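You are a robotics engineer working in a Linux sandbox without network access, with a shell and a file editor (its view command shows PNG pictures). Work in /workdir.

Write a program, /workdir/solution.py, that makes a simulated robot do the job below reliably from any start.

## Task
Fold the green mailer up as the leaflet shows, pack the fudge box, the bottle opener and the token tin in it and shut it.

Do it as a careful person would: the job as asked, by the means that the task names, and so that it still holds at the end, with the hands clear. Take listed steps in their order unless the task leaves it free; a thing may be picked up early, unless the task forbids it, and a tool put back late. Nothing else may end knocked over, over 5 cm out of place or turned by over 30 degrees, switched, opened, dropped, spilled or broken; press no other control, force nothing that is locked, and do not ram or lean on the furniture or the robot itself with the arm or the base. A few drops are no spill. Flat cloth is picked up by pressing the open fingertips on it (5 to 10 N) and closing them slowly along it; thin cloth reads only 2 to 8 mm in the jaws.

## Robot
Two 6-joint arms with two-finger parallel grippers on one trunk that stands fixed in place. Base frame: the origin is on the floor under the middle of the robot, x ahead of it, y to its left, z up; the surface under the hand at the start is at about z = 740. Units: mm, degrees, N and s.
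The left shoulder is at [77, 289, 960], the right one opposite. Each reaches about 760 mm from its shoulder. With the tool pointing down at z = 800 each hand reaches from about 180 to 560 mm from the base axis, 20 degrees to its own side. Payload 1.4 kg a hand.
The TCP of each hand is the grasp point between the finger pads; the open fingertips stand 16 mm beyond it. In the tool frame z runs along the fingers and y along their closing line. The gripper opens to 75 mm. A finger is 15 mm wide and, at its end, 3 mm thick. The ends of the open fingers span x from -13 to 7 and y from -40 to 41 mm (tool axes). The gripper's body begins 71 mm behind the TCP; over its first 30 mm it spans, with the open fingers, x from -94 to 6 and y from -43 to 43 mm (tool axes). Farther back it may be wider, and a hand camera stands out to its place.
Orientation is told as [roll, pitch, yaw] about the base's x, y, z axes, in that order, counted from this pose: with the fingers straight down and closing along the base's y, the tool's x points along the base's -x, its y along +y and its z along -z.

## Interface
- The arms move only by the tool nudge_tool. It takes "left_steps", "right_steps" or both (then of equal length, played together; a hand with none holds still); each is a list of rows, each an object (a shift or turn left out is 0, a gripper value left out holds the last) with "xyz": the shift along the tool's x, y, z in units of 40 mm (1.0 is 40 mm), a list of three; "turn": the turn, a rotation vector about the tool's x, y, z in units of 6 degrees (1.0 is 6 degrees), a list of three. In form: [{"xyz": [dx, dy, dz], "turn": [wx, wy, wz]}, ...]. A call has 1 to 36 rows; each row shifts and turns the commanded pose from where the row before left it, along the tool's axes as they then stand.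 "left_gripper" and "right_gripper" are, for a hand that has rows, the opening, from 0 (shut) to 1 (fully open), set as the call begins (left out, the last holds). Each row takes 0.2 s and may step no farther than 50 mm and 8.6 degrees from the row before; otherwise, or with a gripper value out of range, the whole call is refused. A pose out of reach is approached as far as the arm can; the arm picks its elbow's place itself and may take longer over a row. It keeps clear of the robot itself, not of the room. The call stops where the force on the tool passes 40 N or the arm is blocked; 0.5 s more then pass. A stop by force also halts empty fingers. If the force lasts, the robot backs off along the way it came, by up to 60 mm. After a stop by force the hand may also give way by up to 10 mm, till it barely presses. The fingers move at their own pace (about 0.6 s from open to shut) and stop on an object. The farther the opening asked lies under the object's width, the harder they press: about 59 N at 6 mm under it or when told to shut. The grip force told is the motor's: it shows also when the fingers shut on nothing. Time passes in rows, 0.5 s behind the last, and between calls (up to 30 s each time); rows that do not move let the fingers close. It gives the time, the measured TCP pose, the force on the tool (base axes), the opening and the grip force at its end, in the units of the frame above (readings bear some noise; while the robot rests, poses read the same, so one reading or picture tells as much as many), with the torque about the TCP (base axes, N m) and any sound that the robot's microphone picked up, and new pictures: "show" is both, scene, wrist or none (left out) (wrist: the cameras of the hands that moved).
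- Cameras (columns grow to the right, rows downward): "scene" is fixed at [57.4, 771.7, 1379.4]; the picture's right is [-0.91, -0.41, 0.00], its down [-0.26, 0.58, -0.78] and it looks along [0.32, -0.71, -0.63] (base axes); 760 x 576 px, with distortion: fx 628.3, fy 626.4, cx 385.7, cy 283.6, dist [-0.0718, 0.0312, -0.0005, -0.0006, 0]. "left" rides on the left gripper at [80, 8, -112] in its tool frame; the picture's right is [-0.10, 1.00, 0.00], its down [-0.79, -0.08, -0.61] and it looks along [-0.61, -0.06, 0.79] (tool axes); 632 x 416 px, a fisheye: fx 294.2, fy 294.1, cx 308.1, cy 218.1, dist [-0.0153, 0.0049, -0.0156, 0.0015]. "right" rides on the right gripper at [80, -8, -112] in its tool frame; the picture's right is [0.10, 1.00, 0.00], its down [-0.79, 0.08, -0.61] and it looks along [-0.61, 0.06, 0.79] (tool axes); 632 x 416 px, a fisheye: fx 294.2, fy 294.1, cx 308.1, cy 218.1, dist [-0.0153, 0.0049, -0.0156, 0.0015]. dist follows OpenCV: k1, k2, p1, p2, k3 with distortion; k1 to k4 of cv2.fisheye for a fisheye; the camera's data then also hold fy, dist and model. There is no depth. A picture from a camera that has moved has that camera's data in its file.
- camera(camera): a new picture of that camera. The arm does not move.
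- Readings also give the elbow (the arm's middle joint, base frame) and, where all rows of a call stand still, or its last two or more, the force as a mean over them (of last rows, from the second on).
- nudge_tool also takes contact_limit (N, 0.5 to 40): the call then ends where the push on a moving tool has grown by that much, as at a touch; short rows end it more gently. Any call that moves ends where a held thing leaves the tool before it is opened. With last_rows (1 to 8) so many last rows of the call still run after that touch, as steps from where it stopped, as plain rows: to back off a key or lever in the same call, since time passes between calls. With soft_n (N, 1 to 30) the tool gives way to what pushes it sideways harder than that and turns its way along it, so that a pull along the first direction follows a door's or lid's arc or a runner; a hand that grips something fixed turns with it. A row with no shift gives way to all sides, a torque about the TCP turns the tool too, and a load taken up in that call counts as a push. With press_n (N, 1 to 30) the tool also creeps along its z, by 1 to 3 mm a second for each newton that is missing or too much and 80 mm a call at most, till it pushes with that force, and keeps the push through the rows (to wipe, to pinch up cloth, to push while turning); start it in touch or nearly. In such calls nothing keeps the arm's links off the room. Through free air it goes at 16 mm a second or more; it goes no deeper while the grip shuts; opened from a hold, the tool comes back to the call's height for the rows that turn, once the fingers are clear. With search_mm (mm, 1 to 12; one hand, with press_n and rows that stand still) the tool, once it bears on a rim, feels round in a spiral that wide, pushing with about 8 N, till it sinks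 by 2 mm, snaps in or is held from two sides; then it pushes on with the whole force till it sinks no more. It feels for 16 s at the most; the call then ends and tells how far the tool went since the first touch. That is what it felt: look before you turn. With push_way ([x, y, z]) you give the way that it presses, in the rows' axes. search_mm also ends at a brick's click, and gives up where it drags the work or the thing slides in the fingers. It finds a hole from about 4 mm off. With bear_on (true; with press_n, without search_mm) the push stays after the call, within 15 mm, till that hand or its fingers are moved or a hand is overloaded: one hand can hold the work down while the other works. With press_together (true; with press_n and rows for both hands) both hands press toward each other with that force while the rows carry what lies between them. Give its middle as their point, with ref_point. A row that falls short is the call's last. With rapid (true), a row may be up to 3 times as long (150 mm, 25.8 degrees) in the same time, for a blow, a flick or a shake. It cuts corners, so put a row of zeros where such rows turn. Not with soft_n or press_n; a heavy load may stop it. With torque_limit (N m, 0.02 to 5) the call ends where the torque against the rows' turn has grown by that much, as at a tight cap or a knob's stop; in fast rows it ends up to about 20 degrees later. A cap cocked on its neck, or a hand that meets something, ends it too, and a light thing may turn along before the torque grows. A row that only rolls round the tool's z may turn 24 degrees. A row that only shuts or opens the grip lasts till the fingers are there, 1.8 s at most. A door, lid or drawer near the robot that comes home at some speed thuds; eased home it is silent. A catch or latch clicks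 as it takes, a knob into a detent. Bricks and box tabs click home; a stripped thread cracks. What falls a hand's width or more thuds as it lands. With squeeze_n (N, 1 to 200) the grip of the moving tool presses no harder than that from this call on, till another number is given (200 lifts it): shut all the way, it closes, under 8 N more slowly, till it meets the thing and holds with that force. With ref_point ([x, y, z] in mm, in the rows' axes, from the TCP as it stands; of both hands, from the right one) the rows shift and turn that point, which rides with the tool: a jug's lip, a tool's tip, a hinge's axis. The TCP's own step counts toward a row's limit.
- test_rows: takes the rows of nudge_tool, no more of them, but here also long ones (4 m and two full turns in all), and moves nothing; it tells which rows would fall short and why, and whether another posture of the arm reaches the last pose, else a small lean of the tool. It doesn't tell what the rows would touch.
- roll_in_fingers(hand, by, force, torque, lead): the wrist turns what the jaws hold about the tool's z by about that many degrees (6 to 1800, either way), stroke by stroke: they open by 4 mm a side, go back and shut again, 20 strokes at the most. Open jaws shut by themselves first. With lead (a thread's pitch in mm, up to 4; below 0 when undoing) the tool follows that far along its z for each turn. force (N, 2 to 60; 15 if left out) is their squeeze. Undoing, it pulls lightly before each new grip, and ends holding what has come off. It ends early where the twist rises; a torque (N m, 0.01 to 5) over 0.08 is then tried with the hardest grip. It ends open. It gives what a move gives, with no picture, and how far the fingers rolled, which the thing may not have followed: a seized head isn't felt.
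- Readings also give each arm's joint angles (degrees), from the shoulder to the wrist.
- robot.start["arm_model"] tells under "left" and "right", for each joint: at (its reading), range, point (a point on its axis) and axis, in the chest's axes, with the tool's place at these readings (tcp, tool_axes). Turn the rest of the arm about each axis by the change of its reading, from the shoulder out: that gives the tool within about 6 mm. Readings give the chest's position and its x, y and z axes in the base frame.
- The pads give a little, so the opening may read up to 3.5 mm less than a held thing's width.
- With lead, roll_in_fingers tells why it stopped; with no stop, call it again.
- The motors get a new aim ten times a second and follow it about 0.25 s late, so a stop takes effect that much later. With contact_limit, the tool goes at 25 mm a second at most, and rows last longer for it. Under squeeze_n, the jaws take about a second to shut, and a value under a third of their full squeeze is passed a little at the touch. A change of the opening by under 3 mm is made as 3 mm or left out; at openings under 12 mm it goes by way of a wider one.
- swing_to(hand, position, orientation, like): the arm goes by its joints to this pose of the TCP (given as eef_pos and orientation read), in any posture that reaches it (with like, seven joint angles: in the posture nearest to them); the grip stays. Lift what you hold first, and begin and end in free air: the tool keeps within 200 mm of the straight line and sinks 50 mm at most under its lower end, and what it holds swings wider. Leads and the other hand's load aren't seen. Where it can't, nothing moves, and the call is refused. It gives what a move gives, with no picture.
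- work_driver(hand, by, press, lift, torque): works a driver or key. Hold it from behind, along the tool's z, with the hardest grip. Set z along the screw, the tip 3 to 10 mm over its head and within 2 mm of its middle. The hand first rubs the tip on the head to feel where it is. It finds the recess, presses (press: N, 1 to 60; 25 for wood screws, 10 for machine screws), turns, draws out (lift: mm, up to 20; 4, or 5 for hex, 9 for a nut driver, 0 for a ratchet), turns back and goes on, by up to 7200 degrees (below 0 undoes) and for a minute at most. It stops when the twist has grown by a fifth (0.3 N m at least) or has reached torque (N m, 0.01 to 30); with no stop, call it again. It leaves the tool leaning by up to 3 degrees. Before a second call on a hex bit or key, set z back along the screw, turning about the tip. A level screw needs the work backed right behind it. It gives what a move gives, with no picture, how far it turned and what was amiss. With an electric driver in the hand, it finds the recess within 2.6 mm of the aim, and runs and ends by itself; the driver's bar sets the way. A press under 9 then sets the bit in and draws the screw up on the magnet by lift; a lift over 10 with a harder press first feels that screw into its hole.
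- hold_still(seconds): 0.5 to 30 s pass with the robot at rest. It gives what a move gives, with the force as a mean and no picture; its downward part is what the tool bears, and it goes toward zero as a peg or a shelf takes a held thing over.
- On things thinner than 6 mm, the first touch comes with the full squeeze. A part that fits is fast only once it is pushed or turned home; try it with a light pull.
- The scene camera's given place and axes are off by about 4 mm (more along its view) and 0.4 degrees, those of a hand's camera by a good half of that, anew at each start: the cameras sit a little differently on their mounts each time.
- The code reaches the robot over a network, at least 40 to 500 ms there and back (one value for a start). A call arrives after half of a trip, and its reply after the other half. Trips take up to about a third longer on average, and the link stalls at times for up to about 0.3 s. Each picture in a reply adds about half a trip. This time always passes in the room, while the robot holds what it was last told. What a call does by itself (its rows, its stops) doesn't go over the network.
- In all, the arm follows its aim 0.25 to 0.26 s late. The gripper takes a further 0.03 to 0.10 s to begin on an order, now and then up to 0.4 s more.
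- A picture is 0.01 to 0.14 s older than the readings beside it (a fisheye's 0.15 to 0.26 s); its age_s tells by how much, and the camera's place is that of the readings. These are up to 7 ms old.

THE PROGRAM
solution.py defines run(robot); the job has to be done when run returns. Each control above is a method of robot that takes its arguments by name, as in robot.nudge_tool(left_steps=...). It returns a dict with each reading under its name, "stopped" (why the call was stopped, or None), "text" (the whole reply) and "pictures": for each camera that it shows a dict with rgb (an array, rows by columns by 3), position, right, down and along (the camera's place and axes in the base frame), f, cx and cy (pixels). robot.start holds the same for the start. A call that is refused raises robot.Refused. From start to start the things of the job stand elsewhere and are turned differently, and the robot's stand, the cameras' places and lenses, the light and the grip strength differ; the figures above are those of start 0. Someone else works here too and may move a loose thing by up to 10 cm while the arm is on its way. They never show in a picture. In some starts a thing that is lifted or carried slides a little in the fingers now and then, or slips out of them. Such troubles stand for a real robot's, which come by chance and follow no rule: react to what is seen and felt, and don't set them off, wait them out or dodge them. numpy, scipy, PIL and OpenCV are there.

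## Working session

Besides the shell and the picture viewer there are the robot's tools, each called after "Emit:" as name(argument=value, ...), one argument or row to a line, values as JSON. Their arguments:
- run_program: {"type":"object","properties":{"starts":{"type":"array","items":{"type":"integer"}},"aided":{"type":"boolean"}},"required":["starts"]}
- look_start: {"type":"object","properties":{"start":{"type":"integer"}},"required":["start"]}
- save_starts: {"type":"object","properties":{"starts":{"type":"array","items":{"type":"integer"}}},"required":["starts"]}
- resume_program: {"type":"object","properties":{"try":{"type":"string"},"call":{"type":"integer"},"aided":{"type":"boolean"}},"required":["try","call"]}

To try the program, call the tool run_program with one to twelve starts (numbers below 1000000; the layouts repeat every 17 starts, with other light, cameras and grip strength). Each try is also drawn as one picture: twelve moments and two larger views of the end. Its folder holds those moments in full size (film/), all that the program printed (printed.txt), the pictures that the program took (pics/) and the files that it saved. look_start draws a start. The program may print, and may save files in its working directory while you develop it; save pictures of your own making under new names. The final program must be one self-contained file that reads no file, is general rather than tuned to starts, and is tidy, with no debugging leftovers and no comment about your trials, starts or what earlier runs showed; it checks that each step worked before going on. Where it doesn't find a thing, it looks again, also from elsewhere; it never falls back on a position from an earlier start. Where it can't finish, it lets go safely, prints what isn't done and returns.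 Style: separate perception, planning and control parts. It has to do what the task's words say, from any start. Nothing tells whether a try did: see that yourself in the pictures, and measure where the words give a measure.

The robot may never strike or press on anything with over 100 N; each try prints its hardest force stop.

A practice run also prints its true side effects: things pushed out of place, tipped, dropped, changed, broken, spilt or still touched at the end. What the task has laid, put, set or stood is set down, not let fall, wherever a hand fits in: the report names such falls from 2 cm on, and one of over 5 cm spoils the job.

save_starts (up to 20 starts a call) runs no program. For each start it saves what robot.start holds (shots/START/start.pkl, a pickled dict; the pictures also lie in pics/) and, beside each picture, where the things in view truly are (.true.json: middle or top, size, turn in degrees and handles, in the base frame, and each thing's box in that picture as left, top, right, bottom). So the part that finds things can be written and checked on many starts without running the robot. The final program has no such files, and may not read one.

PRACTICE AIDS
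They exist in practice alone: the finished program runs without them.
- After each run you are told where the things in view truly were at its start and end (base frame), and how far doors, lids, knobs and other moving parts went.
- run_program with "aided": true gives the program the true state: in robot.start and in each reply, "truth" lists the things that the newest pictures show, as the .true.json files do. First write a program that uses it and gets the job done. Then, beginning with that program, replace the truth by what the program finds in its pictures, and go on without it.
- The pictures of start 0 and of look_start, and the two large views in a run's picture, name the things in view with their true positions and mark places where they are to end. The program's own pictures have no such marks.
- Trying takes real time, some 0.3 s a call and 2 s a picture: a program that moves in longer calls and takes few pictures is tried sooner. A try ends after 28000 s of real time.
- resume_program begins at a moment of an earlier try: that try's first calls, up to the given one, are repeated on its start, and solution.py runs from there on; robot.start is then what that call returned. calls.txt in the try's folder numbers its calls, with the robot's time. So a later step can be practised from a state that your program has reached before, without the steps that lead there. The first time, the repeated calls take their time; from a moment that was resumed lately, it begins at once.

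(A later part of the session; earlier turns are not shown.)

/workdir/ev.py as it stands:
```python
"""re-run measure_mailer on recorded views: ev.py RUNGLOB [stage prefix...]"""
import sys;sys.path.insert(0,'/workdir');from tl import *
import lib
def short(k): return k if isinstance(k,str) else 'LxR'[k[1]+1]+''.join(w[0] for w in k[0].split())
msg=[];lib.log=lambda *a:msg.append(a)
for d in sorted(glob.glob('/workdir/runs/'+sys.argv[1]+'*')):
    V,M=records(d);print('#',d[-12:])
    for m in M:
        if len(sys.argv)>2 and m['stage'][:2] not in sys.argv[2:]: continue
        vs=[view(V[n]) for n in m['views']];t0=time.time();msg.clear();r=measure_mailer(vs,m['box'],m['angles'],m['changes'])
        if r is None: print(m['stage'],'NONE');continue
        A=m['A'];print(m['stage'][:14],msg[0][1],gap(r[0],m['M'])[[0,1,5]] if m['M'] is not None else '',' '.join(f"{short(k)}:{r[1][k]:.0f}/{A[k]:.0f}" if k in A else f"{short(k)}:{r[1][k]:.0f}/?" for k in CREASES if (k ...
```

View /workdir/runs/051_start19/film.png

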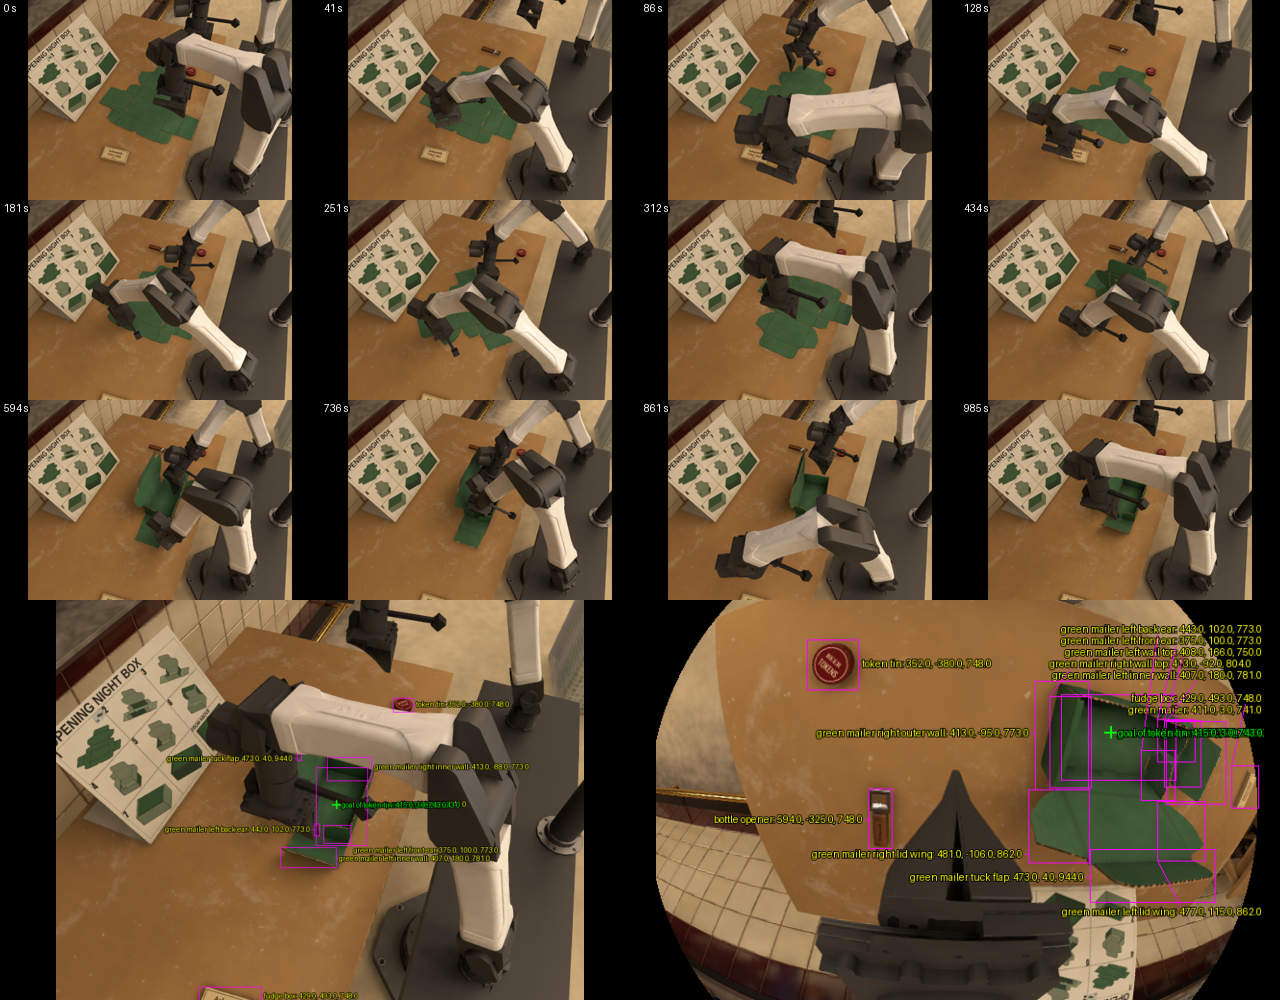

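```bash
cd /workdir && for s in 23 34 20; do echo "#### $s"; ./sg 051_start$s 10 11 "M,front,back,L outer,L top,L inner" | grep -v steer | cut -c1-200 | head -16; done
```

```text
#### 23
== 10 roll the left side 625.4
635.7 tipped [41.4 -62.5 50.6] lag [0.3 1.5 1.7] w 2.6 F [2 6] Lfe=67.7 M=[424 2 753 -90 7] back=87.9 front=88.2
637.4 under [217 -15.5 7.8] lag [-1 0.5 1.2] w 0 F [6 5] 
640 down [34.2 -60.2 45] lag [0.8 -0.8 -1] w 29.6 F [6 7] Li=2.9 Lo=3.8 Lt=3 M=[427 4 745 -90 2] back=88
651.6 pinned [94.1 -17.2 63.3] lag [-0.6 2.3 3.7] w 0 F [4 19] Li=2.7 Lo=4.8 M=[428 2 744 -90 1]
655 raised [124.5 -15 77.8] lag [0.5 0 -2.8] w 0 F [3 22] Lbe=82.8 Lfe=68.6 Li=12.8 Lo=14.5 Lt=93.8 M=[428 2 741 -90 0]
657.8 rolling -2 [89.5 -23.4 74.2] lag [3.3 3.4 -3.7] w 47 F [5 21] Lbe=83.1 Lfe=83.1 Li=9 Lo=11.7 Lt=124.5
660.5 rolling -1 [76.9 -20.2 61.4] lag [1.3 0.2 -0.2] w 46.6 F [7 21] Lbe=83.2 Lfe=84.5 Li=8.3 Lo=7.1 Lt=130
662.3 rolling -0.7 [76.2 -20.1 55.9] lag [1.4 0.1 1] w 46.6 F [6 22] Lbe=83.1 Lo=4.7 Lt=132.8
664 rolling -1 [71.5 -20.1 44.9] lag [5.6 0.1 1.1] w 46.6 F [6 21] Lbe=87.1 Lfe=88.4 Lo=3.6 Lt=140.3 front=88.3
665.5 rolling -0.3 [68.7 -19.9 31.8] lag [8.3 -0.1 1.2] w 46.6 F [6 22] Lbe=93.7 Lfe=93.7 Li=8.5 Lt=150.4
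667.1 near [76.7 -22.5 16.4] lag [9.8 2.5 2.8] w 27.8 F [2 23] Lbe=83.1 Lfe=96 Li=1.7 Lo=2.9 Lt=83.3 front=88.6
669 shut [88.1 -23 17.5] lag [6.9 3 7.5] w 2.2 F [9 22] Lbe=82.5 Lfe=92.3 Lt=83.2 M=[426 0 743 -88 1] Rbe=89.8 Rfe=89.8 front=90.1
TROUBLE the side wall is not between the fingers
679.2 UNSEEN [421 1.6] -90.2 front:88 back:90 Lo:0 Lt:1
   ERR [38.1 156.5 22.4] {'Lfe': [69 84] 'Rt': [80 95] 'Ri': [99 85]}
#### 34
== 10 roll the left side 768.3
778 tipped [44.1 -61.4 48.7] lag [-2.3 0.4 3.7] w 2.5 F [2 5] M=[426 4 754 -90 8] back=88.1 front=88.3
779.7 under [216.4 -17.3 5.3] lag [-0.4 2.3 3.7] w 0 F [5 7] M=[426 5 755 -90 8]
782.3 down [35.8 -61.2 43.4] lag [-0.8 0.2 0.6] w 30.4 F [5 6] Li=2.5 Lo=4.3 Lt=2.8 M=[427 7 744 -90 1] back=88.2
793.8 pinned [94.3 -18.7 64.4] lag [-0.8 3.7 2.6] w 0 F [5 23] Li=2.6 Lo=5.3 Lt=2.9 M=[427 5 743 -90 1]
797.2 raised [123.8 -16.9 78.1] lag [1.2 1.9 -3.1] w 0 F [2 23] Lbe=82.4 Lfe=68.3 Li=11.7 Lo=13.5 Lt=97.3 M=[428 5 741 -91 0]
800 rolling -2 [89.6 -24.7 70.6] lag [3.2 4.7 -0.2] w 46.5 F [5 23] Lbe=84.2 Lfe=84.2 Li=7.7 Lo=10 Lt=129.9 Rbe=89.6 Rfe=89.6
802.7 rolling -1 [76.6 -22.1 59.8] lag [1.6 2.1 1.5] w 46.5 F [6 24] Lbe=82.7 Lfe=84.4 Lo=4.3
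804.4 rolling -0.6 [77.1 -24.3 53.4] lag [0.4 4.3 3.5] w 46.5 F [6 24] Lfe=83.8
806.1 rolling -1.2 [75 -25.6 42.5] lag [2.1 5.6 3.5] w 46.5 F [6 24] Lfe=85.5 front=88.5
807.7 rolling -1.4 [73 -27 26.3] lag [4 7 6.7] w 46.5 F [6 24] Lfe=88.2 Lt=70.5 front=88.6
809.2 near [79.7 -27 13.6] lag [6.8 7 5.7] w 27.6 F [3 24] Lfe=94.9 front=88.7
811.1 shut [90.3 -28.3 15.3] lag [4.7 8.3 9.7] w 2.1 F [9 24] Lbe=82.6 Lfe=92.4 Lt=70.4 M=[426 4 743 -89 1] Rbe=90 Rfe=90
TROUBLE the side wall is not between the fingers
820.9 SEEN [413.7 4.3] -88.5 front:88 back:89 Lo:3 Lt:71
   ERR [1.6 1 1] {'Lfe': [73 84] 'Ri': [90 85]}
#### 20
== 10 roll the left side 662.7
672.6 tipped [41.4 -62.2 50.3] lag [0.3 1.2 2] w 2.5 F [2 7] Lfe=67.3 M=[402 5 755 -89 8] back=88.5 front=88.1
674.4 under [215.8 -16.6 5.9] lag [0.2 1.6 3.1] w 0 F [6 5] M=[402 6 755 -89 8]
677 down [34.9 -60.3 45] lag [0.1 -0.7 -1] w 29.5 F [6 7] Lfe=67.4 Li=2.9 Lo=3.8 Lt=3 M=[404 5 745 -90 2]
688.5 pinned [94.8 -18.7 64.7] lag [-1.3 3.7 2.3] w 0 F [6 21] Li=3.3 Lo=6.5 Lt=3.7 M=[404 3 742 -90 0] front=88.2
692 raised [120.9 -15.4 80.4] lag [4.1 0.4 -5.4] w 0 F [1 2] Lbe=83.9 Lfe=67.5 M=[402 -35 741 -90 0] front=87.9
695.2 rolling -2 [86.6 -24.3 72.6] lag [6.1 4.3 -2.2] w 47.2 F [5 2] 
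697.9 rolling -1 [76.8 -23.4 60.1] lag [1.4 3.4 1.2] w 47.2 F [6 2] Lbe=83.8 M=[402 -36 741 -90 0]
699.5 rolling -0.7 [77.2 -23.4 53.7] lag [0.3 3.4 3.2] w 47.2 F [6 1] front=88.0
701.3 rolling -1.3 [74.8 -25.1 41.9] lag [2.3 5.1 4.2] w 47.2 F [6 1] 
702.8 rolling -1.4 [74.4 -26.5 27.8] lag [2.6 6.5 5.2] w 47.2 F [6 2] 
704.4 near [77.3 -25.2 15.7] lag [9.2 5.2 3.6] w 28.2 F [3 2] Lfe=65
706.4 shut [74.4 -15 19.7] lag [20.6 -5 5.3] w 2.6 F [14 5] Lbe=84.2 Lfe=86.2 M=[398 -18 745 -92 0] front=86.2
TROUBLE the side wall is not between the fingers
717.5 SEEN [400.7 -45] -87.5 front:88 back:88 Lo:-2 Lt:2
   ERR [1.3 -0.2 0.2] {'Ri': [90 86]}
```

```bash
cd /workdir && python3 ev.py 051 2>&1 | cut -c1-260 | head -90
```

```text
# /051_start19
00 clear the s 0.008 [0.2 0.7 0.1]  0.2s 
00 clear the s 0.013 [ 0.1  0.  -0. ]  0.2s 
00 clear the s 0.003 [-0.8  0.2 -0. ]  0.2s 
00 clear the s 0.004 [-0.1  0.6 -0.5]  0.2s 
01 turn the bl 0.003 [-0.3  0.7  0. ]  0.2s 
01 turn the bl 0.011 [-1.7  0.3  0.1]  0.2s 
01 turn the bl 0.005 [-1.   0.9 -0.9]  0.2s 
01 turn the bl 0.003 [-1.5 -0.2 -0.6]  0.2s 
01 turn the bl 0.002 [-1.2 -0.6 -0.8]  0.2s 
02 loosen the  0.003 [-1.3 -1.3 -1. ]  0.3s 
02 loosen the  0.003 [-1.1 -1.6 -1. ]  0.2s 
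03 loosen the  0.003 [-1.2 -0.  -0.8]  0.2s 
03 loosen the  0.004 [-0.7  0.3 -0.8]  0.2s 
04 raise the b 0.024 [-2.   0.8 -0. ] back:91/89 lid:-6/-1 tuck:23/19 Rbe:-43/? 0.2s 
05 raise the f 0.025 [-1.2  0.1 -1.1] front:95/91 back:92/89 lid:-6/-1 tuck:23/19 Rfe:-29/-34 0.2s 
06 turn the ma 0.016 [-0.9 -0.7 -0.1] front:89/? 0.2s 
06 turn the ma 0.024 [-0.6 -1.  -0.1] front:88/? 0.2s 
07 fold the le 0.041 [-0.2  1.1 -0.3] front:87/? back:86/? Lbe:-39/? 0.2s 
07 fold the le 0.018 [-0.3 -0.4 -0.1] front:86/? back:87/? 0.2s 
07 fold the le 0.032 [ 0.  -0.5 -0.8] front:83/? back:82/? 0.2s 
08 fold the ri 0.025 [-0.9  0.4  0. ] front:83/? back:83/? Lfe:84/67 Rbe:84/81 0.2s 
09 roll the ri 0.041 [ 0.3  1.9 -0.3] front:88/? back:88/? Rt:90/94 Ri:90/86 0.2s 
10 roll the le 0.058 [ 1.1 -0.3  0.1] back:88/? Lo:10/? Lt:61/? Rt:90/94 Ri:90/86 Rw:3/0 0.8s 
10 roll the le 0.048 [-0.5  0.6  0.1] front:88/? Rt:90/94 Ri:90/86 0.2s 
10 roll the le 0.028 [ 0.2  0.1 -0.2] front:88/? back:89/? Lo:4/? Rt:90/94 Ri:90/86 0.2s 
10 roll the le 0.018 [-0.   0.7  0. ] front:90/? back:89/? Lo:7/? Rt:90/93 Ri:90/86 0.2s 
10 roll the le 0.033 [ 0.4  0.5 -0.6] front:88/? Lfe:67/84 Rt:90/93 Ri:90/86 0.2s 
10 roll the le 0.03 [ 0.6  0.1 -0. ] front:88/? back:88/? Lo:4/? Rt:90/93 Ri:90/86 0.2s 
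# /051_start20
00 clear the s 0.01 [ 0.1 -0.1  0.1]  0.2s 
00 clear the s 0.003 [ 0.  -0.2  0.1]  0.1s 
00 clear the s 0.007 [ 0.2 -0.3  0. ]  0.1s 
01 turn the bl 0.009 [-0.9 -0.2  0.4]  0.1s 
01 turn the bl 0.004 [-0.4  0.5 -0.1]  0.2s 
01 turn the bl 0.003 [-1.3  0.4  0.6]  0.2s 
01 turn the bl 0.002 [-0.5 -0.7  0.3]  0.2s 
02 loosen the  0.015 [ 0.4 -0.6  0.1]  0.3s 
03 loosen the  0.015 [0.1 0.4 0.4] tuck:12/9 0.3s 
04 raise the b 0.014 [-0.1 -0.  -0.1] back:98/93 lid:-13/-4 tuck:15/11 0.3s 
05 raise the f 0.025 [ 0.2  0.7 -0.3] back:94/92 lid:-8/-4 0.3s 
06 turn the ma 0.019 [-0.3 -0.3  0.1] front:88/? 0.3s 
06 turn the ma 0.012 [-0.1 -0.4  0.6] front:88/? 0.3s 
07 fold the le 0.092 [ 0.  -0.7  0.8] front:84/? back:82/? 0.7s 
08 fold the ri 0.045 [ 0.6 -0.4  0.5] front:83/? back:83/? Lfe:84/67 0.2s 
09 roll the ri 0.034 [ 0.7 -0.4 -0. ] front:88/? back:90/? Rt:90/93 Ri:90/86 0.2s 
10 roll the le 0.049 [ 1.3 -0.2  0.2] front:88/? back:88/? Lo:-2/? Rt:90/93 Ri:90/86 0.2s 
10 roll the le 0.04 [1.  1.  0.7] front:88/? Lbe:84/77 Rt:90/93 Ri:90/86 0.2s 
10 roll the le 0.047 [2.6 0.7 0.3] back:90/? Lo:-2/? Lt:2/? Rt:90/93 Ri:90/86 0.2s 
10 roll the le 0.047 [0.7 1.  0.1] front:88/? Lfe:67/78 Rt:90/93 Ri:90/86 0.2s 
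10 roll the le 0.024 [ 1.3 -0.4  0. ] front:88/? back:91/? Lt:90/94 Li:90/86 Rt:90/95 Ri:90/85 0.2s 
11 pack the fu 0.011 [ 1.3  0.4 -0.2] Lt:90/94 Li:90/86 Rt:90/95 Ri:90/85 0.1s 
11 pack the fu 0.013 [ 0.9 -0.   0.1] Lt:90/94 Li:90/86 Rt:90/95 Ri:90/85 0.1s 
12 pack the bo 0.015 [-0.  -0.3  0.1] lid:-8/-5 Lt:90/94 Rt:90/95 Ri:90/85 0.1s 
12 pack the bo 0.047 [0.9 0.7 0.1] Li:90/86 Rt:90/95 Ri:90/85 0.1s 
13 pack the to 0.016 [1.2 0.3 0.1] Rt:90/95 Ri:90/85 0.1s 
13 pack the to 0.019 [0.7 0.  0.1] Li:90/86 Ri:93/85 0.1s 
14 crease the  0.027 [ 0.5  0.4 -0.1] lid:53/? tuck:8/10 Li:90/85 0.2s 
15 fold the wi 0.1 [ 0.9  0.4 -0.2] lid:35/? tuck:4/-2 Li:90/85 Rw:92/87 0.6s 
16 tuck the li 0.055 [0.1 7.2 0.6] lid:47/50 Li:90/85 Rw:92/88 0.3s 
16 tuck the li 0.019 [ 0.1 -0.  -0.3] Li:90/85 Rw:92/88 0.1s 
16 tuck the li 0.007 [-0.8  0.1 -0. ] lid:70/? tuck:-3/1 Li:90/86 Rw:92/89 0.2s 
16 tuck the li 0.034 [ 0.6 -0.4  0.6] Li:90/86 Rw:92/88 0.1s 
16 tuck the li 0.014 [0.3 1.  0.2] Li:90/86 Rw:92/89 0.1s 
16 tuck the li 0.013 [ 0.5  0.5 -0.3] lid:70/? tuck:-3/0 Li:90/86 Rw:92/89 0.2s 
16 tuck the li 0.02 [1.1 1.1 0.5] Li:90/86 Rw:92/89 0.1s 
16 tuck the li 0.014 [0.7 1.7 0.6] Li:90/86 Rw:92/89 0.1s 
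16 tuck the li 0.016 [-0.2  0.4 -0.2] lid:70/? tuck:-3/1 Li:90/86 Rw:92/89 0.2s 
# /051_start23
00 clear the s 0.005 [-0.8  0.7  0. ]  0.1s 
00 clear the s 0.007 [-0.8  0.6 -0. ]  0.1s 
01 turn the bl 0.007 [-0.1 -0.4  0.4]  0.1s 
01 turn the bl 0.003 [ 0.7 -0.1  0.5]  0.1s 
01 turn the bl 0.007 [-0.3  0.3 -0.1]  0.2s 
02 loosen the  0.004 [ 0.5 -0.2 -0.2]  0.2s 
03 loosen the  0.011 [-0.   1.7  0.2] tuck:13/10 0.2s 
04 raise the b 0.019 [-0.1  0.6  0.1] Rbe:-40/? 0.2s 
05 raise the f 0.026 [-0.2  0.9 -0.1] Lw:-2/0 Rfe:-29/-35 0.2s 
06 turn the ma 0.009 [ 0.2 -0.5 -0.1] front:89/? Lw:-2/0 0.2s 
06 turn the ma 0.011 [ 0.5 -0.3  0.5] front:86/? 0.2s 
07 fold the le 0.017 [ 1.2 -0.2  0.8] front:86/? back:85/? 0.2s 
07 fold the le 0.023 [ 1.2 -0.9 -0.1] front:83/? back:82/? 0.2s 
08 fold the ri 0.008 [0.8 0.5 0.7] front:83/? back:83/? Lfe:84/69 0.2s 
09 roll the ri 0.026 [1.7 0.7 0.1] front:88/? back:90/? Rt:90/80 Ri:90/99 0.2s 
10 roll the left side NONE
10 roll the left side NONE
10 roll the left side NONE
10 roll the left side NONE
10 roll the left side NONE
10 roll the left side NONE
```

```bash
cd /workdir && for s in 23 20; do echo "#### $s"; ./sg 051_start$s 09 10 "M,front,back,R outer,R top,R inner" | grep -v steer | cut -c1-200 | head -30; done; echo; ./sg 051_start20 10 11 "M,front,back,L outer,L top,L inner" | grep -v steer | cut -c1-200 | sed -n '17,70p' | grep -E "tipped|under|down|pinned|raised|TROUBLE|dragged|SEEN"
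```

```text
#### 23
== 09 roll the right side 536.9
544.8 pinned [51.2 -19.5 3.7] lag [0.8 -0.5 0.3] w 0 F [7 24] Lfe=69.2 M=[421 7 741 -90 0] Rfe=80.8 front=84.8
553.7 ear held [96.6 31.3 45.1] lag [-0.6 -2.3 -1.1] w 2.2 F [5 24] Lbe=90.4 M=[422 7 741 -90 0] Rfe=80.7 back=81.7
556.3 ear down [92.9 22.5 37.2] lag [2.1 -0.5 -0.7] w 3 F [14 23] Lbe=90.3 Rfe=80.6 back=92.3
561.2 ear up [95.8 22.3 37.5] lag [-2.9 2.4 1.3] w 2.6 F [4 24] Lbe=90.4 back=91.7
563.5 ear free [91.8 -28.5 92.7] lag [2.1 -2 -3.2] w 35.5 F [4 24] Lbe=83.1 Lfe=69.3
574.7 tipped [45.2 -60.1 53.5] lag [-3.5 -0.9 -1.2] w 2.6 F [5 1] Lbe=83 M=[421 11 757 -89 7] Rfe=72.9 back=90.7 front=86.9
576.4 under [215.9 -16.7 4.9] lag [0.1 1.7 4.1] w 0 F [4 6] M=[421 10 757 -89 7] front=87
579 down [34.8 -58.4 45.2] lag [0.2 -2.6 -1.2] w 29.6 F [6 5] M=[424 7 744 -89 1] Ri=2.9 Ro=4.3 Rt=3.3 back=90.1 front=86.3
590.8 pinned [53.8 -18.5 3.8] lag [-1.8 -1.5 0.2] w 0 F [26 5] M=[425 9 741 -89 0] Rbe=82.3 Ri=3 Ro=6.4 Rt=3.4 back=90
594.1 raised [123.6 -16.2 76.9] lag [1.4 1.2 -1.9] w 0 F [28 4] Rbe=86.9 Rfe=84.8 Ri=3.2 Ro=69.1 Rt=4.3 back=86.8 front=81.2
597.1 rolling -2 [95.5 -28.2 66.9] lag [-2.7 8.2 3.5] w 46.2 F [28 7] Rbe=91.9 Rfe=90.9 Ri=10.7 Ro=90.5 Rt=36.2 back=86.7 front=81.1
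599.9 rolling -1 [74.8 -19.4 64.8] lag [3.4 -0.6 -3.6] w 46.6 F [28 7] Rbe=90 Rfe=92.5 Ri=11.9 Ro=90.4 Rt=73.4 front=82.4
601.7 rolling -0.2 [75.2 -18.3 59.5] lag [2.3 -1.7 -2.6] w 46.6 F [27 7] Rfe=92.9 Ri=14.5 Rt=81.8 front=83.1
603.4 rolling -0.3 [73.7 -17.9 48.5] lag [3.3 -2.1 -2.4] w 46.6 F [28 7] Ri=24.9 Rt=88.9 front=84.0
604.9 rolling -0.2 [73.8 -18.1 34] lag [3.2 -1.9 -1] w 46.6 F [28 7] Rbe=89.8 Rfe=92.6 Ri=39.1 Ro=90.3 Rt=91.8 front=84.7
606.4 near [83.5 -19 22] lag [3.1 -1 -2.7] w 27.8 F [27 7] Rbe=90 Rfe=91.5 Ri=59.9 Ro=90.4 Rt=98.4 front=86.1
608.3 shut [92.5 -18.5 23.3] lag [2.5 -1.5 1.7] w 8.5 F [28 7] Rbe=89.6 Rfe=89.6 Ri=112.2 Ro=90 Rt=67.8 back=86.6
610.2 tilt [95.1 -18.8 21.9] lag [-0.1 -1.2 0.6] w 9.6 F [27 10] Rbe=90 Rfe=90 Ri=106.9 Ro=90.4 Rt=73.2
  TXT 612 heard: click click
612 dragged [95.9 -18.3 16.7] lag [-0.9 -1.7 -2] w 9.6 F [27 22] M=[426 9 741 -89 0] Ri=99.9 Rt=80.4 back=86.7 front=86.2
614.8 open [96.4 -22.6 23.2] lag [-1.4 2.6 3.8] w 45.5 F [28 5] Rbe=89.5 Rfe=89.5 Ri=98.9 Ro=89.6 back=87.6 front=87.7
620.7 pressed [85.8 -17.4 46.3] lag [6.2 2.4 20.7] w 0 F [27 7] M=[426 8 741 -89 0] Ri=98.8 Rt=80.5 back=87.8 front=87.9
625.4 SEEN [417.5 1.5] -89.6 front:88 back:90 Ro:90 Rt:90
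   ERR [1.7 0.7 0.1] {'Rt': [90 80] 'Ri': [90 99]}
== 10 roll the left side 625.4
#### 20
== 09 roll the right side 572.5
580.5 pinned [50.8 -13.7 4.6] lag [1.2 -6.3 -0.6] w 0 F [7 24] Lfe=67.2 Rfe=78.4 front=83.7
589.5 ear held [96 29.6 43.3] lag [0 -0.6 0.7] w 2.2 F [5 23] Lbe=90.4 M=[402 7 741 -90 0]
592.2 ear down [94.2 22.1 37] lag [0.8 -0.1 -0.5] w 2.8 F [13 23] Lbe=90.6 back=92.3
597.1 ear up [96 21.1 34.4] lag [-1.8 3.2 4.2] w 2.8 F [6 23] Lbe=90.5 back=91.8
599.5 ear free [91.9 -27.6 92.7] lag [2.7 -3.2 -3.3] w 35.8 F [3 23] Lbe=84.2
610.8 tipped [46.2 -61.2 51.7] lag [-4.5 0.2 0.7] w 2.6 F [5 2] Lbe=84.1 Lfe=67.3 M=[401 14 754 -89 6] back=91 front=87.8
612.5 under [215.9 -16.5 7.5] lag [0.1 1.5 1.5] w 0 F [6 5] M=[401 14 754 -89 7] front=87.9
615.2 down [36.5 -60.7 45.3] lag [-1.5 -0.3 -1.3] w 29.6 F [7 5] M=[404 8 744 -89 1] Rbe=84.8 Ri=3 Ro=4.7 Rt=3.4 back=90.8 front=87.6
627 pinned [54.3 -18.9 5.5] lag [-2.3 -1.1 -1.4] w 0 F [25 4] Lfe=67.2 M=[404 10 741 -89 0] Ri=3.4 Ro=7.2 Rt=3.9 back=90.6 front=85.5
630.4 raised [123.9 -18.1 77] lag [1.1 3.1 -2] w 0 F [27 3] Rbe=87.9 Rfe=85.7 Ri=3.2 Ro=70.1 Rt=4.4 back=89.2 front=83.1
633.4 rolling -2 [92.3 -27.6 70.4] lag [0.4 7.6 0.1] w 46.6 F [27 6] Rbe=90.1 Rfe=90.3 Ri=10.1 Ro=90.4 Rt=35.8
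636.2 rolling -1 [75 -18.5 64.5] lag [3.1 -1.5 -3.2] w 46.7 F [28 7] Rbe=90 Rfe=90 Ri=10.5 Rt=75.8 front=83.2
637.9 rolling -0.2 [75.9 -18.2 58.9] lag [1.7 -1.8 -2] w 46.7 F [28 7] Ri=12.2 Rt=84.6 front=83.8
639.7 rolling -0.5 [74 -17.3 49.1] lag [3.1 -2.7 -3] w 46.7 F [28 7] Ri=21.9 Rt=91.3 front=84.4
641.2 rolling -0.4 [74.2 -17.4 32.9] lag [2.8 -2.6 0] w 46.8 F [27 7] Rbe=89.9 Rfe=89.9 Ri=36.5 Ro=90.3 Rt=95.1 back=88.7 front=85.1
642.8 near [84.2 -18.8 20.5] lag [2.3 -1.2 -1.2] w 28.2 F [28 7] Ri=60.4 Ro=90.4 Rt=98.3 front=85.7
644.7 shut [93.5 -17.4 20.9] lag [1.5 -2.6 4.1] w 8.4 F [28 8] M=[405 9 741 -89 0] Rbe=89.6 Rfe=89.6 Ri=109.1 Ro=89.9 Rt=71 back=88.4
647.1 tilt [94.7 -17.8 20.5] lag [0.3 -2.2 2] w 9.7 F [28 10] Rbe=90 Rfe=90 Ri=104.6 Ro=90.4 Rt=75.6
  TXT 648.9 heard: click click
648.9 dragged [95.9 -17 13.8] lag [-0.9 -3 0.9] w 9.8 F [27 18] Lbe=84 Ri=100.2 Rt=80.2 front=85.8
651.8 open [97.2 -19 22.6] lag [-2.2 -1 4.4] w 45.4 F [27 5] Rbe=89.5 Rfe=89.5 Ri=99 Ro=89.6 Rt=80.3 front=87.8
657.8 pressed [90.4 -11.1 64.9] lag [1.6 -3.9 2.1] w 0 F [26 16] Ri=86.7 Rt=93.7 front=88.0
662.7 SEEN [413.6 -0.3] -89.7 front:88 back:90 Ro:90 Rt:90
   ERR [0.7 -0.4 -0] {'Rt': [90 93] 'Ri': [90 86]}
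== 10 roll the left side 662.7

735.9 SEEN [402.9 -0.8] -90 front:88
745.9 tipped [43.2 -62.1 50.5] lag [-1.5 1.1 1.9] w 2.5 F [2 6] M=[391 2 754 -89 7] back=87.9 front=88.1
747.6 under [216.5 -16.4 6.8] lag [-0.5 1.4 2.2] w 0 F [6 7] M=[391 3 755 -89 7]
750.2 down [34.3 -60.4 44.9] lag [0.7 -0.6 -0.9] w 29.5 F [5 6] Lfe=67.4 Li=2.9 Lo=3.7 Lt=2.9 M=[393 6 745 -90 2] back=88
761.7 pinned [96.5 -20.1 64.7] lag [-3 5.1 2.3] w 0 F [5 22] Li=3 Lo=5.9 Lt=3.4 M=[393 3 743 -90 1] front=88.2
765.1 raised [121.8 -15.2 80.4] lag [3.2 0.2 -5.4] w 0 F [3 1] Lfe=67.8 M=[396 -57 741 -98 0] back=88.1 front=87.6
TROUBLE the side wall is not between the fingers
790 SEEN [405.7 -65] -98.4 front:88 back:90 Lo:-2 Lt:2
808.5 SEEN [402.6 -0.7] -89.6 front:88
818.4 tipped [43.5 -61.2 50.5] lag [-1.8 0.2 1.9] w 2.5 F [3 6] M=[392 3 754 -89 7] back=88.3 front=88.3
820.2 under [217.1 -16.6 6.5] lag [-1.1 1.6 2.5] w 0 F [5 7] M=[392 3 754 -89 8]
822.8 down [33.9 -59.1 45.7] lag [1.1 -1.9 -1.7] w 29.5 F [5 6] Li=2.9 Lo=3.9 Lt=3.1 M=[393 6 745 -90 2]
834.4 pinned [95.3 -19 66.1] lag [-1.8 4 0.9] w 0 F [6 22] Li=3.4 Lo=6.9 Lt=3.8 M=[393 5 742 -89 0] Rbe=89.6 Rfe=89.6
837.7 raised [125 -14.9 79.2] lag [-0 -0.1 -4.2] w 0 F [4 26] Lbe=87.1 Lfe=87.1 Li=3.7 Lo=66.8 Lt=15.4 M=[393 5 741 -89 0] Rbe=89.9 Rfe=89.9
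856.1 dragged [95.5 -20.7 14.4] lag [-0.5 0.7 0.3] w 9.7 F [20 24] Li=99.7 Lt=80.6
869.4 SEEN [404.2 -2.2] -89.7 front:88 back:91 Lo:90 Lt:90
```

```bash
cd /workdir && ./sg 050_start76 10 11 "M,front,back,L outer,L top,L inner" | grep -v steer | cut -c1-200 | head -12; grep -n "def roll_side" -A42 src_050/g_job.py
```

```text
== 10 roll the left side 642.7
651.3 tipped [43.8 -63.9 51] lag [-2.1 2.9 1.4] w 2.6 F [1 5] M=[414 4 757 -92 8] Rbe=89.5 Rfe=89.5 back=88.2 front=88.2
653.1 under [217.5 -16.3 5.7] lag [-1.5 1.3 3.3] w 0 F [6 5] 
656 down [36.2 -59.8 43.6] lag [-1.2 -1.2 0.4] w 30.4 F [6 5] Li=2.7 Lo=4.1 Lt=3 M=[418 6 744 -92 1]
672 raised [125.5 -15.7 78.6] lag [-0.5 0.7 -3.6] w 0 F [4 27] Lbe=87.1 Lfe=87.4 Li=3.2 Lo=69 Lt=4.3 M=[418 3 741 -92 0] front=88.1
675 upright [97.8 -27.7 67.8] lag [-5 7.7 2.7] w 46.4 F [6 27] Lbe=90.1 Lfe=90.1 Li=11.4 Lo=90.4 Lt=33
677.8 rolled [75.6 -18.5 64.9] lag [2.5 -1.5 -3.6] w 46.6 F [7 28] Lbe=90 Lfe=90 Li=9.4 Lt=76.3
679.5 down -0.4 [76.1 -18.5 57.8] lag [1.5 -1.5 -1] w 46.6 F [7 27] Lt=89.3 M=[418 4 741 -92 0]
681.3 down -0.7 [73.5 -17.8 50] lag [3.6 -2.2 -3.9] w 46.6 F [8 25] Lbe=89.9 Lfe=89.9 Li=12.1 Lo=90.3 Lt=99.3
  TXT 682.9 the left forearm leant on something up to 7 N
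682.9 down -0.5 [72.8 -12.4 45.5] lag [4.2 -7.6 -12.5] w 46.8 F [11 26] Lbe=90 Lfe=90 Li=18.5 Lo=90.4 Lt=99.6
  TXT 685.3 the left forearm leant on something up to 8 N
295:    def roll_side(self, bench, worker, holder, stand):
296-        """The open fingers stand the outer wall up and roll the rest over it; then they squeeze and press till the tabs click."""
297-        rig, clicks = self.rig, self.rig.clicks
298-
299-        def straddle(width, tilt, height, out=0):
300-            toe = np.array([100.5 + out, -20, height])
301-            return bench.place(turn_about(toe, [0, tilt, 0]) @ hand(toe - [width / 2, 0, 0], 90, (0, -16)))
302-
303-        rig.grip({worker: 47})
304-        self.sweep(worker, [straddle(47, 48, 53, 8)], bench.vector([-2, 0, 0]), holder, stand, 80)
305-        note("upright", worker, bench)
306-        self.sweep(worker, [straddle(47, 32, 53, 2), straddle(47, 18, 54)], bench.vector([-1, 0, -1.5]), holder, stand, 80, 2)
307-        note("rolled", worker, bench)
308-        push = np.array([-1, 0, -2.0])
309-        for tilt, height in ((12, 52), (5, 44), (0, 33)):
310-            push[0] += 0.25 * (gap(worker.goal, worker.pose)[:3] @ bench.vector([1, 0, 0]))
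311-            self.sweep(worker, [straddle(47, tilt, height)], bench.vector(push), holder, stand, 60, 2)
312-            note(f"down {push[0]:.1f}", worker, bench)
313-            push += [-0.7, 0, -0.7]
314-        rig.move({worker: straddle(28, -3, 16)}, push={worker: bench.vector([-2, 0, -4])}, speed=40, grips={worker: 28}, rest=1)
315-        note("near", worker, bench)
316-        for attempt in range(3):
317-            if attempt:
318-                self.lift(worker, by=22)
319-                rig.move({worker: [straddle(11, 0, z) for z in (85, 20)]}, grips={worker: 40}, speed=80)
320-            rig.move({worker: straddle(11, 0, 20)}, push={worker: bench.vector([-1, 0, 0])}, speed=30, grips={worker: 0}, rest=3)
321-            note("shut", worker, bench)
322-            rig.move({worker: straddle(11, -5, 18)}, push={worker: -8 * UP}, speed=30, grips={worker: 0}, squeeze_n=16)
323-            note("tilt", worker, bench)
324-            rig.move({worker: straddle(11, -3, 9)}, push={worker: -18 * UP}, speed=15)
325-            note("dragged", worker, bench)
326-            rig.move({worker: straddle(11, 0, 18)}, grips={worker: 45}, rest=3, squeeze_n=200)
327-            note("open", worker, bench)
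328-            rig.move({worker: straddle(11, 5, 85)})
329-            self.come_down({worker: bench.hand([92, -15, 65], 50, (14, -16))}, 22, grips={worker: 0})
330-            rig.press({worker: -20 * UP})
331-            note("pressed", worker, bench)
332-            if rig.clicks > clicks:
333-                break
334-        else:
335-            print("The tabs of a side wall were not heard to lock.")
336-        self.lift(worker, holder, by=100)
337-
```

```bash
cd /workdir && ./sg 051_start20 07 09 "front,back,L front ear,L back ear,R front ear,R back ear" | cut -c1-170 | awk '{ if ($2!="steer" || $0 ~ /Lfe/) print }' | head -50
```

```text
== 07 fold the left ears 452.5
463.6 pinned [51.5 -15.7 4.6] lag [0.5 -4.3 -0.6] w 0 F [2 25] back=89.1 front=86.4
467.2 behind [114.1 101.3 7.6] lag [-3.4 2.9 7.2] w 0 F [9 27] Lbe=-31.7 back=89.3
483.8 held Lbe=147 Rbe=-40.4
485.9 let go [178.3 21.3 64] lag [-0.8 -6.4 -2.1] w 0 F [5 27] Lbe=84.2
489.4 behind [111.9 -107.1 13.3] lag [-1.3 2.9 1.6] w 0 F [5 26] 
490.7 steer [-0.   0.1  0.1] [120.2 -82.8 14.3] lag [-0.3 0.5 1.2] w 0 F [4 25] Lfe=-10.7 front=86.8
492 steer [-0.1 -0.1  0.1] [128.3 -65.4 16] lag [-0.3 -1.4 0] w 0 F [6 27] Lfe=5.1 front=87.5
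493.2 steer [-0.1 -0.2  0.1] [128.3 -53.3 17] lag [-0 -0.6 -0.5] w 0 F [5 26] Lfe=18.7 front=87.7
494.4 steer [-0.3  0.3  0.3] [125 -45.6 15.5] lag [-1.5 4.2 1.4] w 0 F [5 28] Lfe=36 front=88.7
495.5 steer [-0.4  1.   0.4] [115.5 -37.7 15.9] lag [-1.3 6 1.4] w 0 F [7 28] Lfe=64.6 front=88.8
496.7 steer [-0.1  0.4 -0.1] [99.4 -21.2 21.7] lag [2.9 -5.3 -4.3] w 0 F [4 28] Lfe=97.4
497.8 steer [ 0.3 -0.  -0.4] [87.4 -22.3 19.6] lag [3.1 -3.7 -2.2] w 0 F [5 28] Lfe=115 Rfe=-30.3 front=86.3
499 steer [ 0.6  0.1 -0.3] [78.7 -29.8 17.1] lag [2.3 1 0.3] w 0 F [5 29] Lfe=132.7 front=84.0
500.2 steer [ 0.8  0.4 -0.2] [72.8 -35.6 16.2] lag [1.6 2.8 1.1] w 0 F [6 28] Lfe=146.1 front=83.8
503.9 held Lfe=146.9
505.8 let go [177.8 -7.2 61.3] lag [-0.3 -7.7 0.6] w 0 F [2 26] Lfe=84.1 front=83.2
512.1 SEEN [407.9 0.5] -89.9 front:84 back:82 Lfe:84 Lbe:84
   ERR [0 -0.7 0.8] {}
== 08 fold the right ears 512.1
523.6 pinned [53.8 -19.8 5.2] lag [-1.8 -0.2 -1.2] w 0 F [26 2] Lbe=84.1 Lfe=76.4 front=83.8
527.3 behind [117.3 101.5 7.2] lag [-6.6 2.7 7.7] w 0 F [28 8] Lfe=75.9 Rbe=-31 back=82.7
528.7 steer [-0.2  0.3  0.8] [122 80.2 9.2] lag [-2.1 2.1 6.3] w 0 F [30 8] Lfe=75.4 Rbe=-4.5 back=86.3
530.1 steer [-0.2  0.6  1. ] [127.8 63.8 13.7] lag [0.2 3 2.3] w 0 F [29 6] Lfe=75.2 Rbe=12.3
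533.6 steer [-0.   1.   0.9] [123 40.6 17.3] lag [0.5 0.8 -0.4] w 0 F [29 5] Lfe=75.1 Rbe=47.7 back=87.1
535.1 steer [0.1 1.3 0.7] [112.8 29.5 18.4] lag [1.4 2.2 -1.1] w 0 F [29 5] Lfe=75 Rbe=72.9
537.9 steer [ 1.   0.3 -0.5] [85.9 33.7 25.7] lag [4.7 -7.6 -8.3] w 0 F [30 4] Lfe=74.9 Rbe=122.4 back=83.5
539.1 steer [ 1.2 -0.2 -0.9] [78.8 32.8 19.9] lag [2.2 -4 -2.6] w 0 F [29 6] Lfe=74.8 Rbe=131.2 back=82.4
540.2 steer [ 1.3 -0.8 -1.1] [71.1 40.9 19.5] lag [0.2 -5.5 -2.4] w 0 F [30 6] Lfe=74.7 Rbe=148.4
544 held Lfe=74.5
546.1 let go [178.7 20.8 64.2] lag [-1.2 -5.9 -2.2] w 0 F [28 5] Lfe=74.4 Rbe=84.9
549.7 behind [108.6 -103.2 16.3] lag [2.1 -1 -1.4] w 0 F [28 3] Lfe=74 Rfe=-29.5 front=84.0
551 steer [ 0.1 -0.4  0. ] [118.7 -78.9 15.4] lag [1.2 -3.4 0.1] w 0 F [29 4] Lfe=73.8 Rfe=-4 front=84.3
553.5 steer [ 0.2 -1.1 -0.2] [128.4 -51.5 16.8] lag [-0 -2.5 -0.3] w 0 F [28 4] Lfe=73.2 Rfe=21.2 front=84.8
554.6 steer [-0.1 -0.7  0.1] [125.9 -44.8 15] lag [-2.4 3.4 2] w 0 F [30 5] Lfe=72 Rfe=34.9 front=85.9
555.8 steer [-0.2 -0.1  0.3] [114.7 -37 15] lag [-0.5 5.4 2.3] w 0 F [28 6] Lfe=71.9 Rfe=65
557 steer [ 0.1 -0.5 -0.1] [100.2 -23 20.8] lag [2.1 -3.5 -3.3] w 0 F [29 5] Lfe=71.8 Rfe=95.9
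558.2 steer [ 0.6 -0.7 -0.3] [86.5 -24 19.8] lag [4.1 -2.1 -2.4] w 0 F [29 6] Lfe=71.7 Rfe=117.3
564.3 held Rfe=149 front=84.2
566.2 let go [178.3 -4.4 63] lag [-0.8 -10.5 -1] w 0 F [28 2] Rfe=85.3 front=83.6
572.5 SEEN [410.5 -0.3] -90.2 front:83 back:83 Rfe:84 Rbe:84
   ERR [0.6 -0.4 0.5] {'Lfe': [84 67]}
== 09 roll the right side 572.5
```

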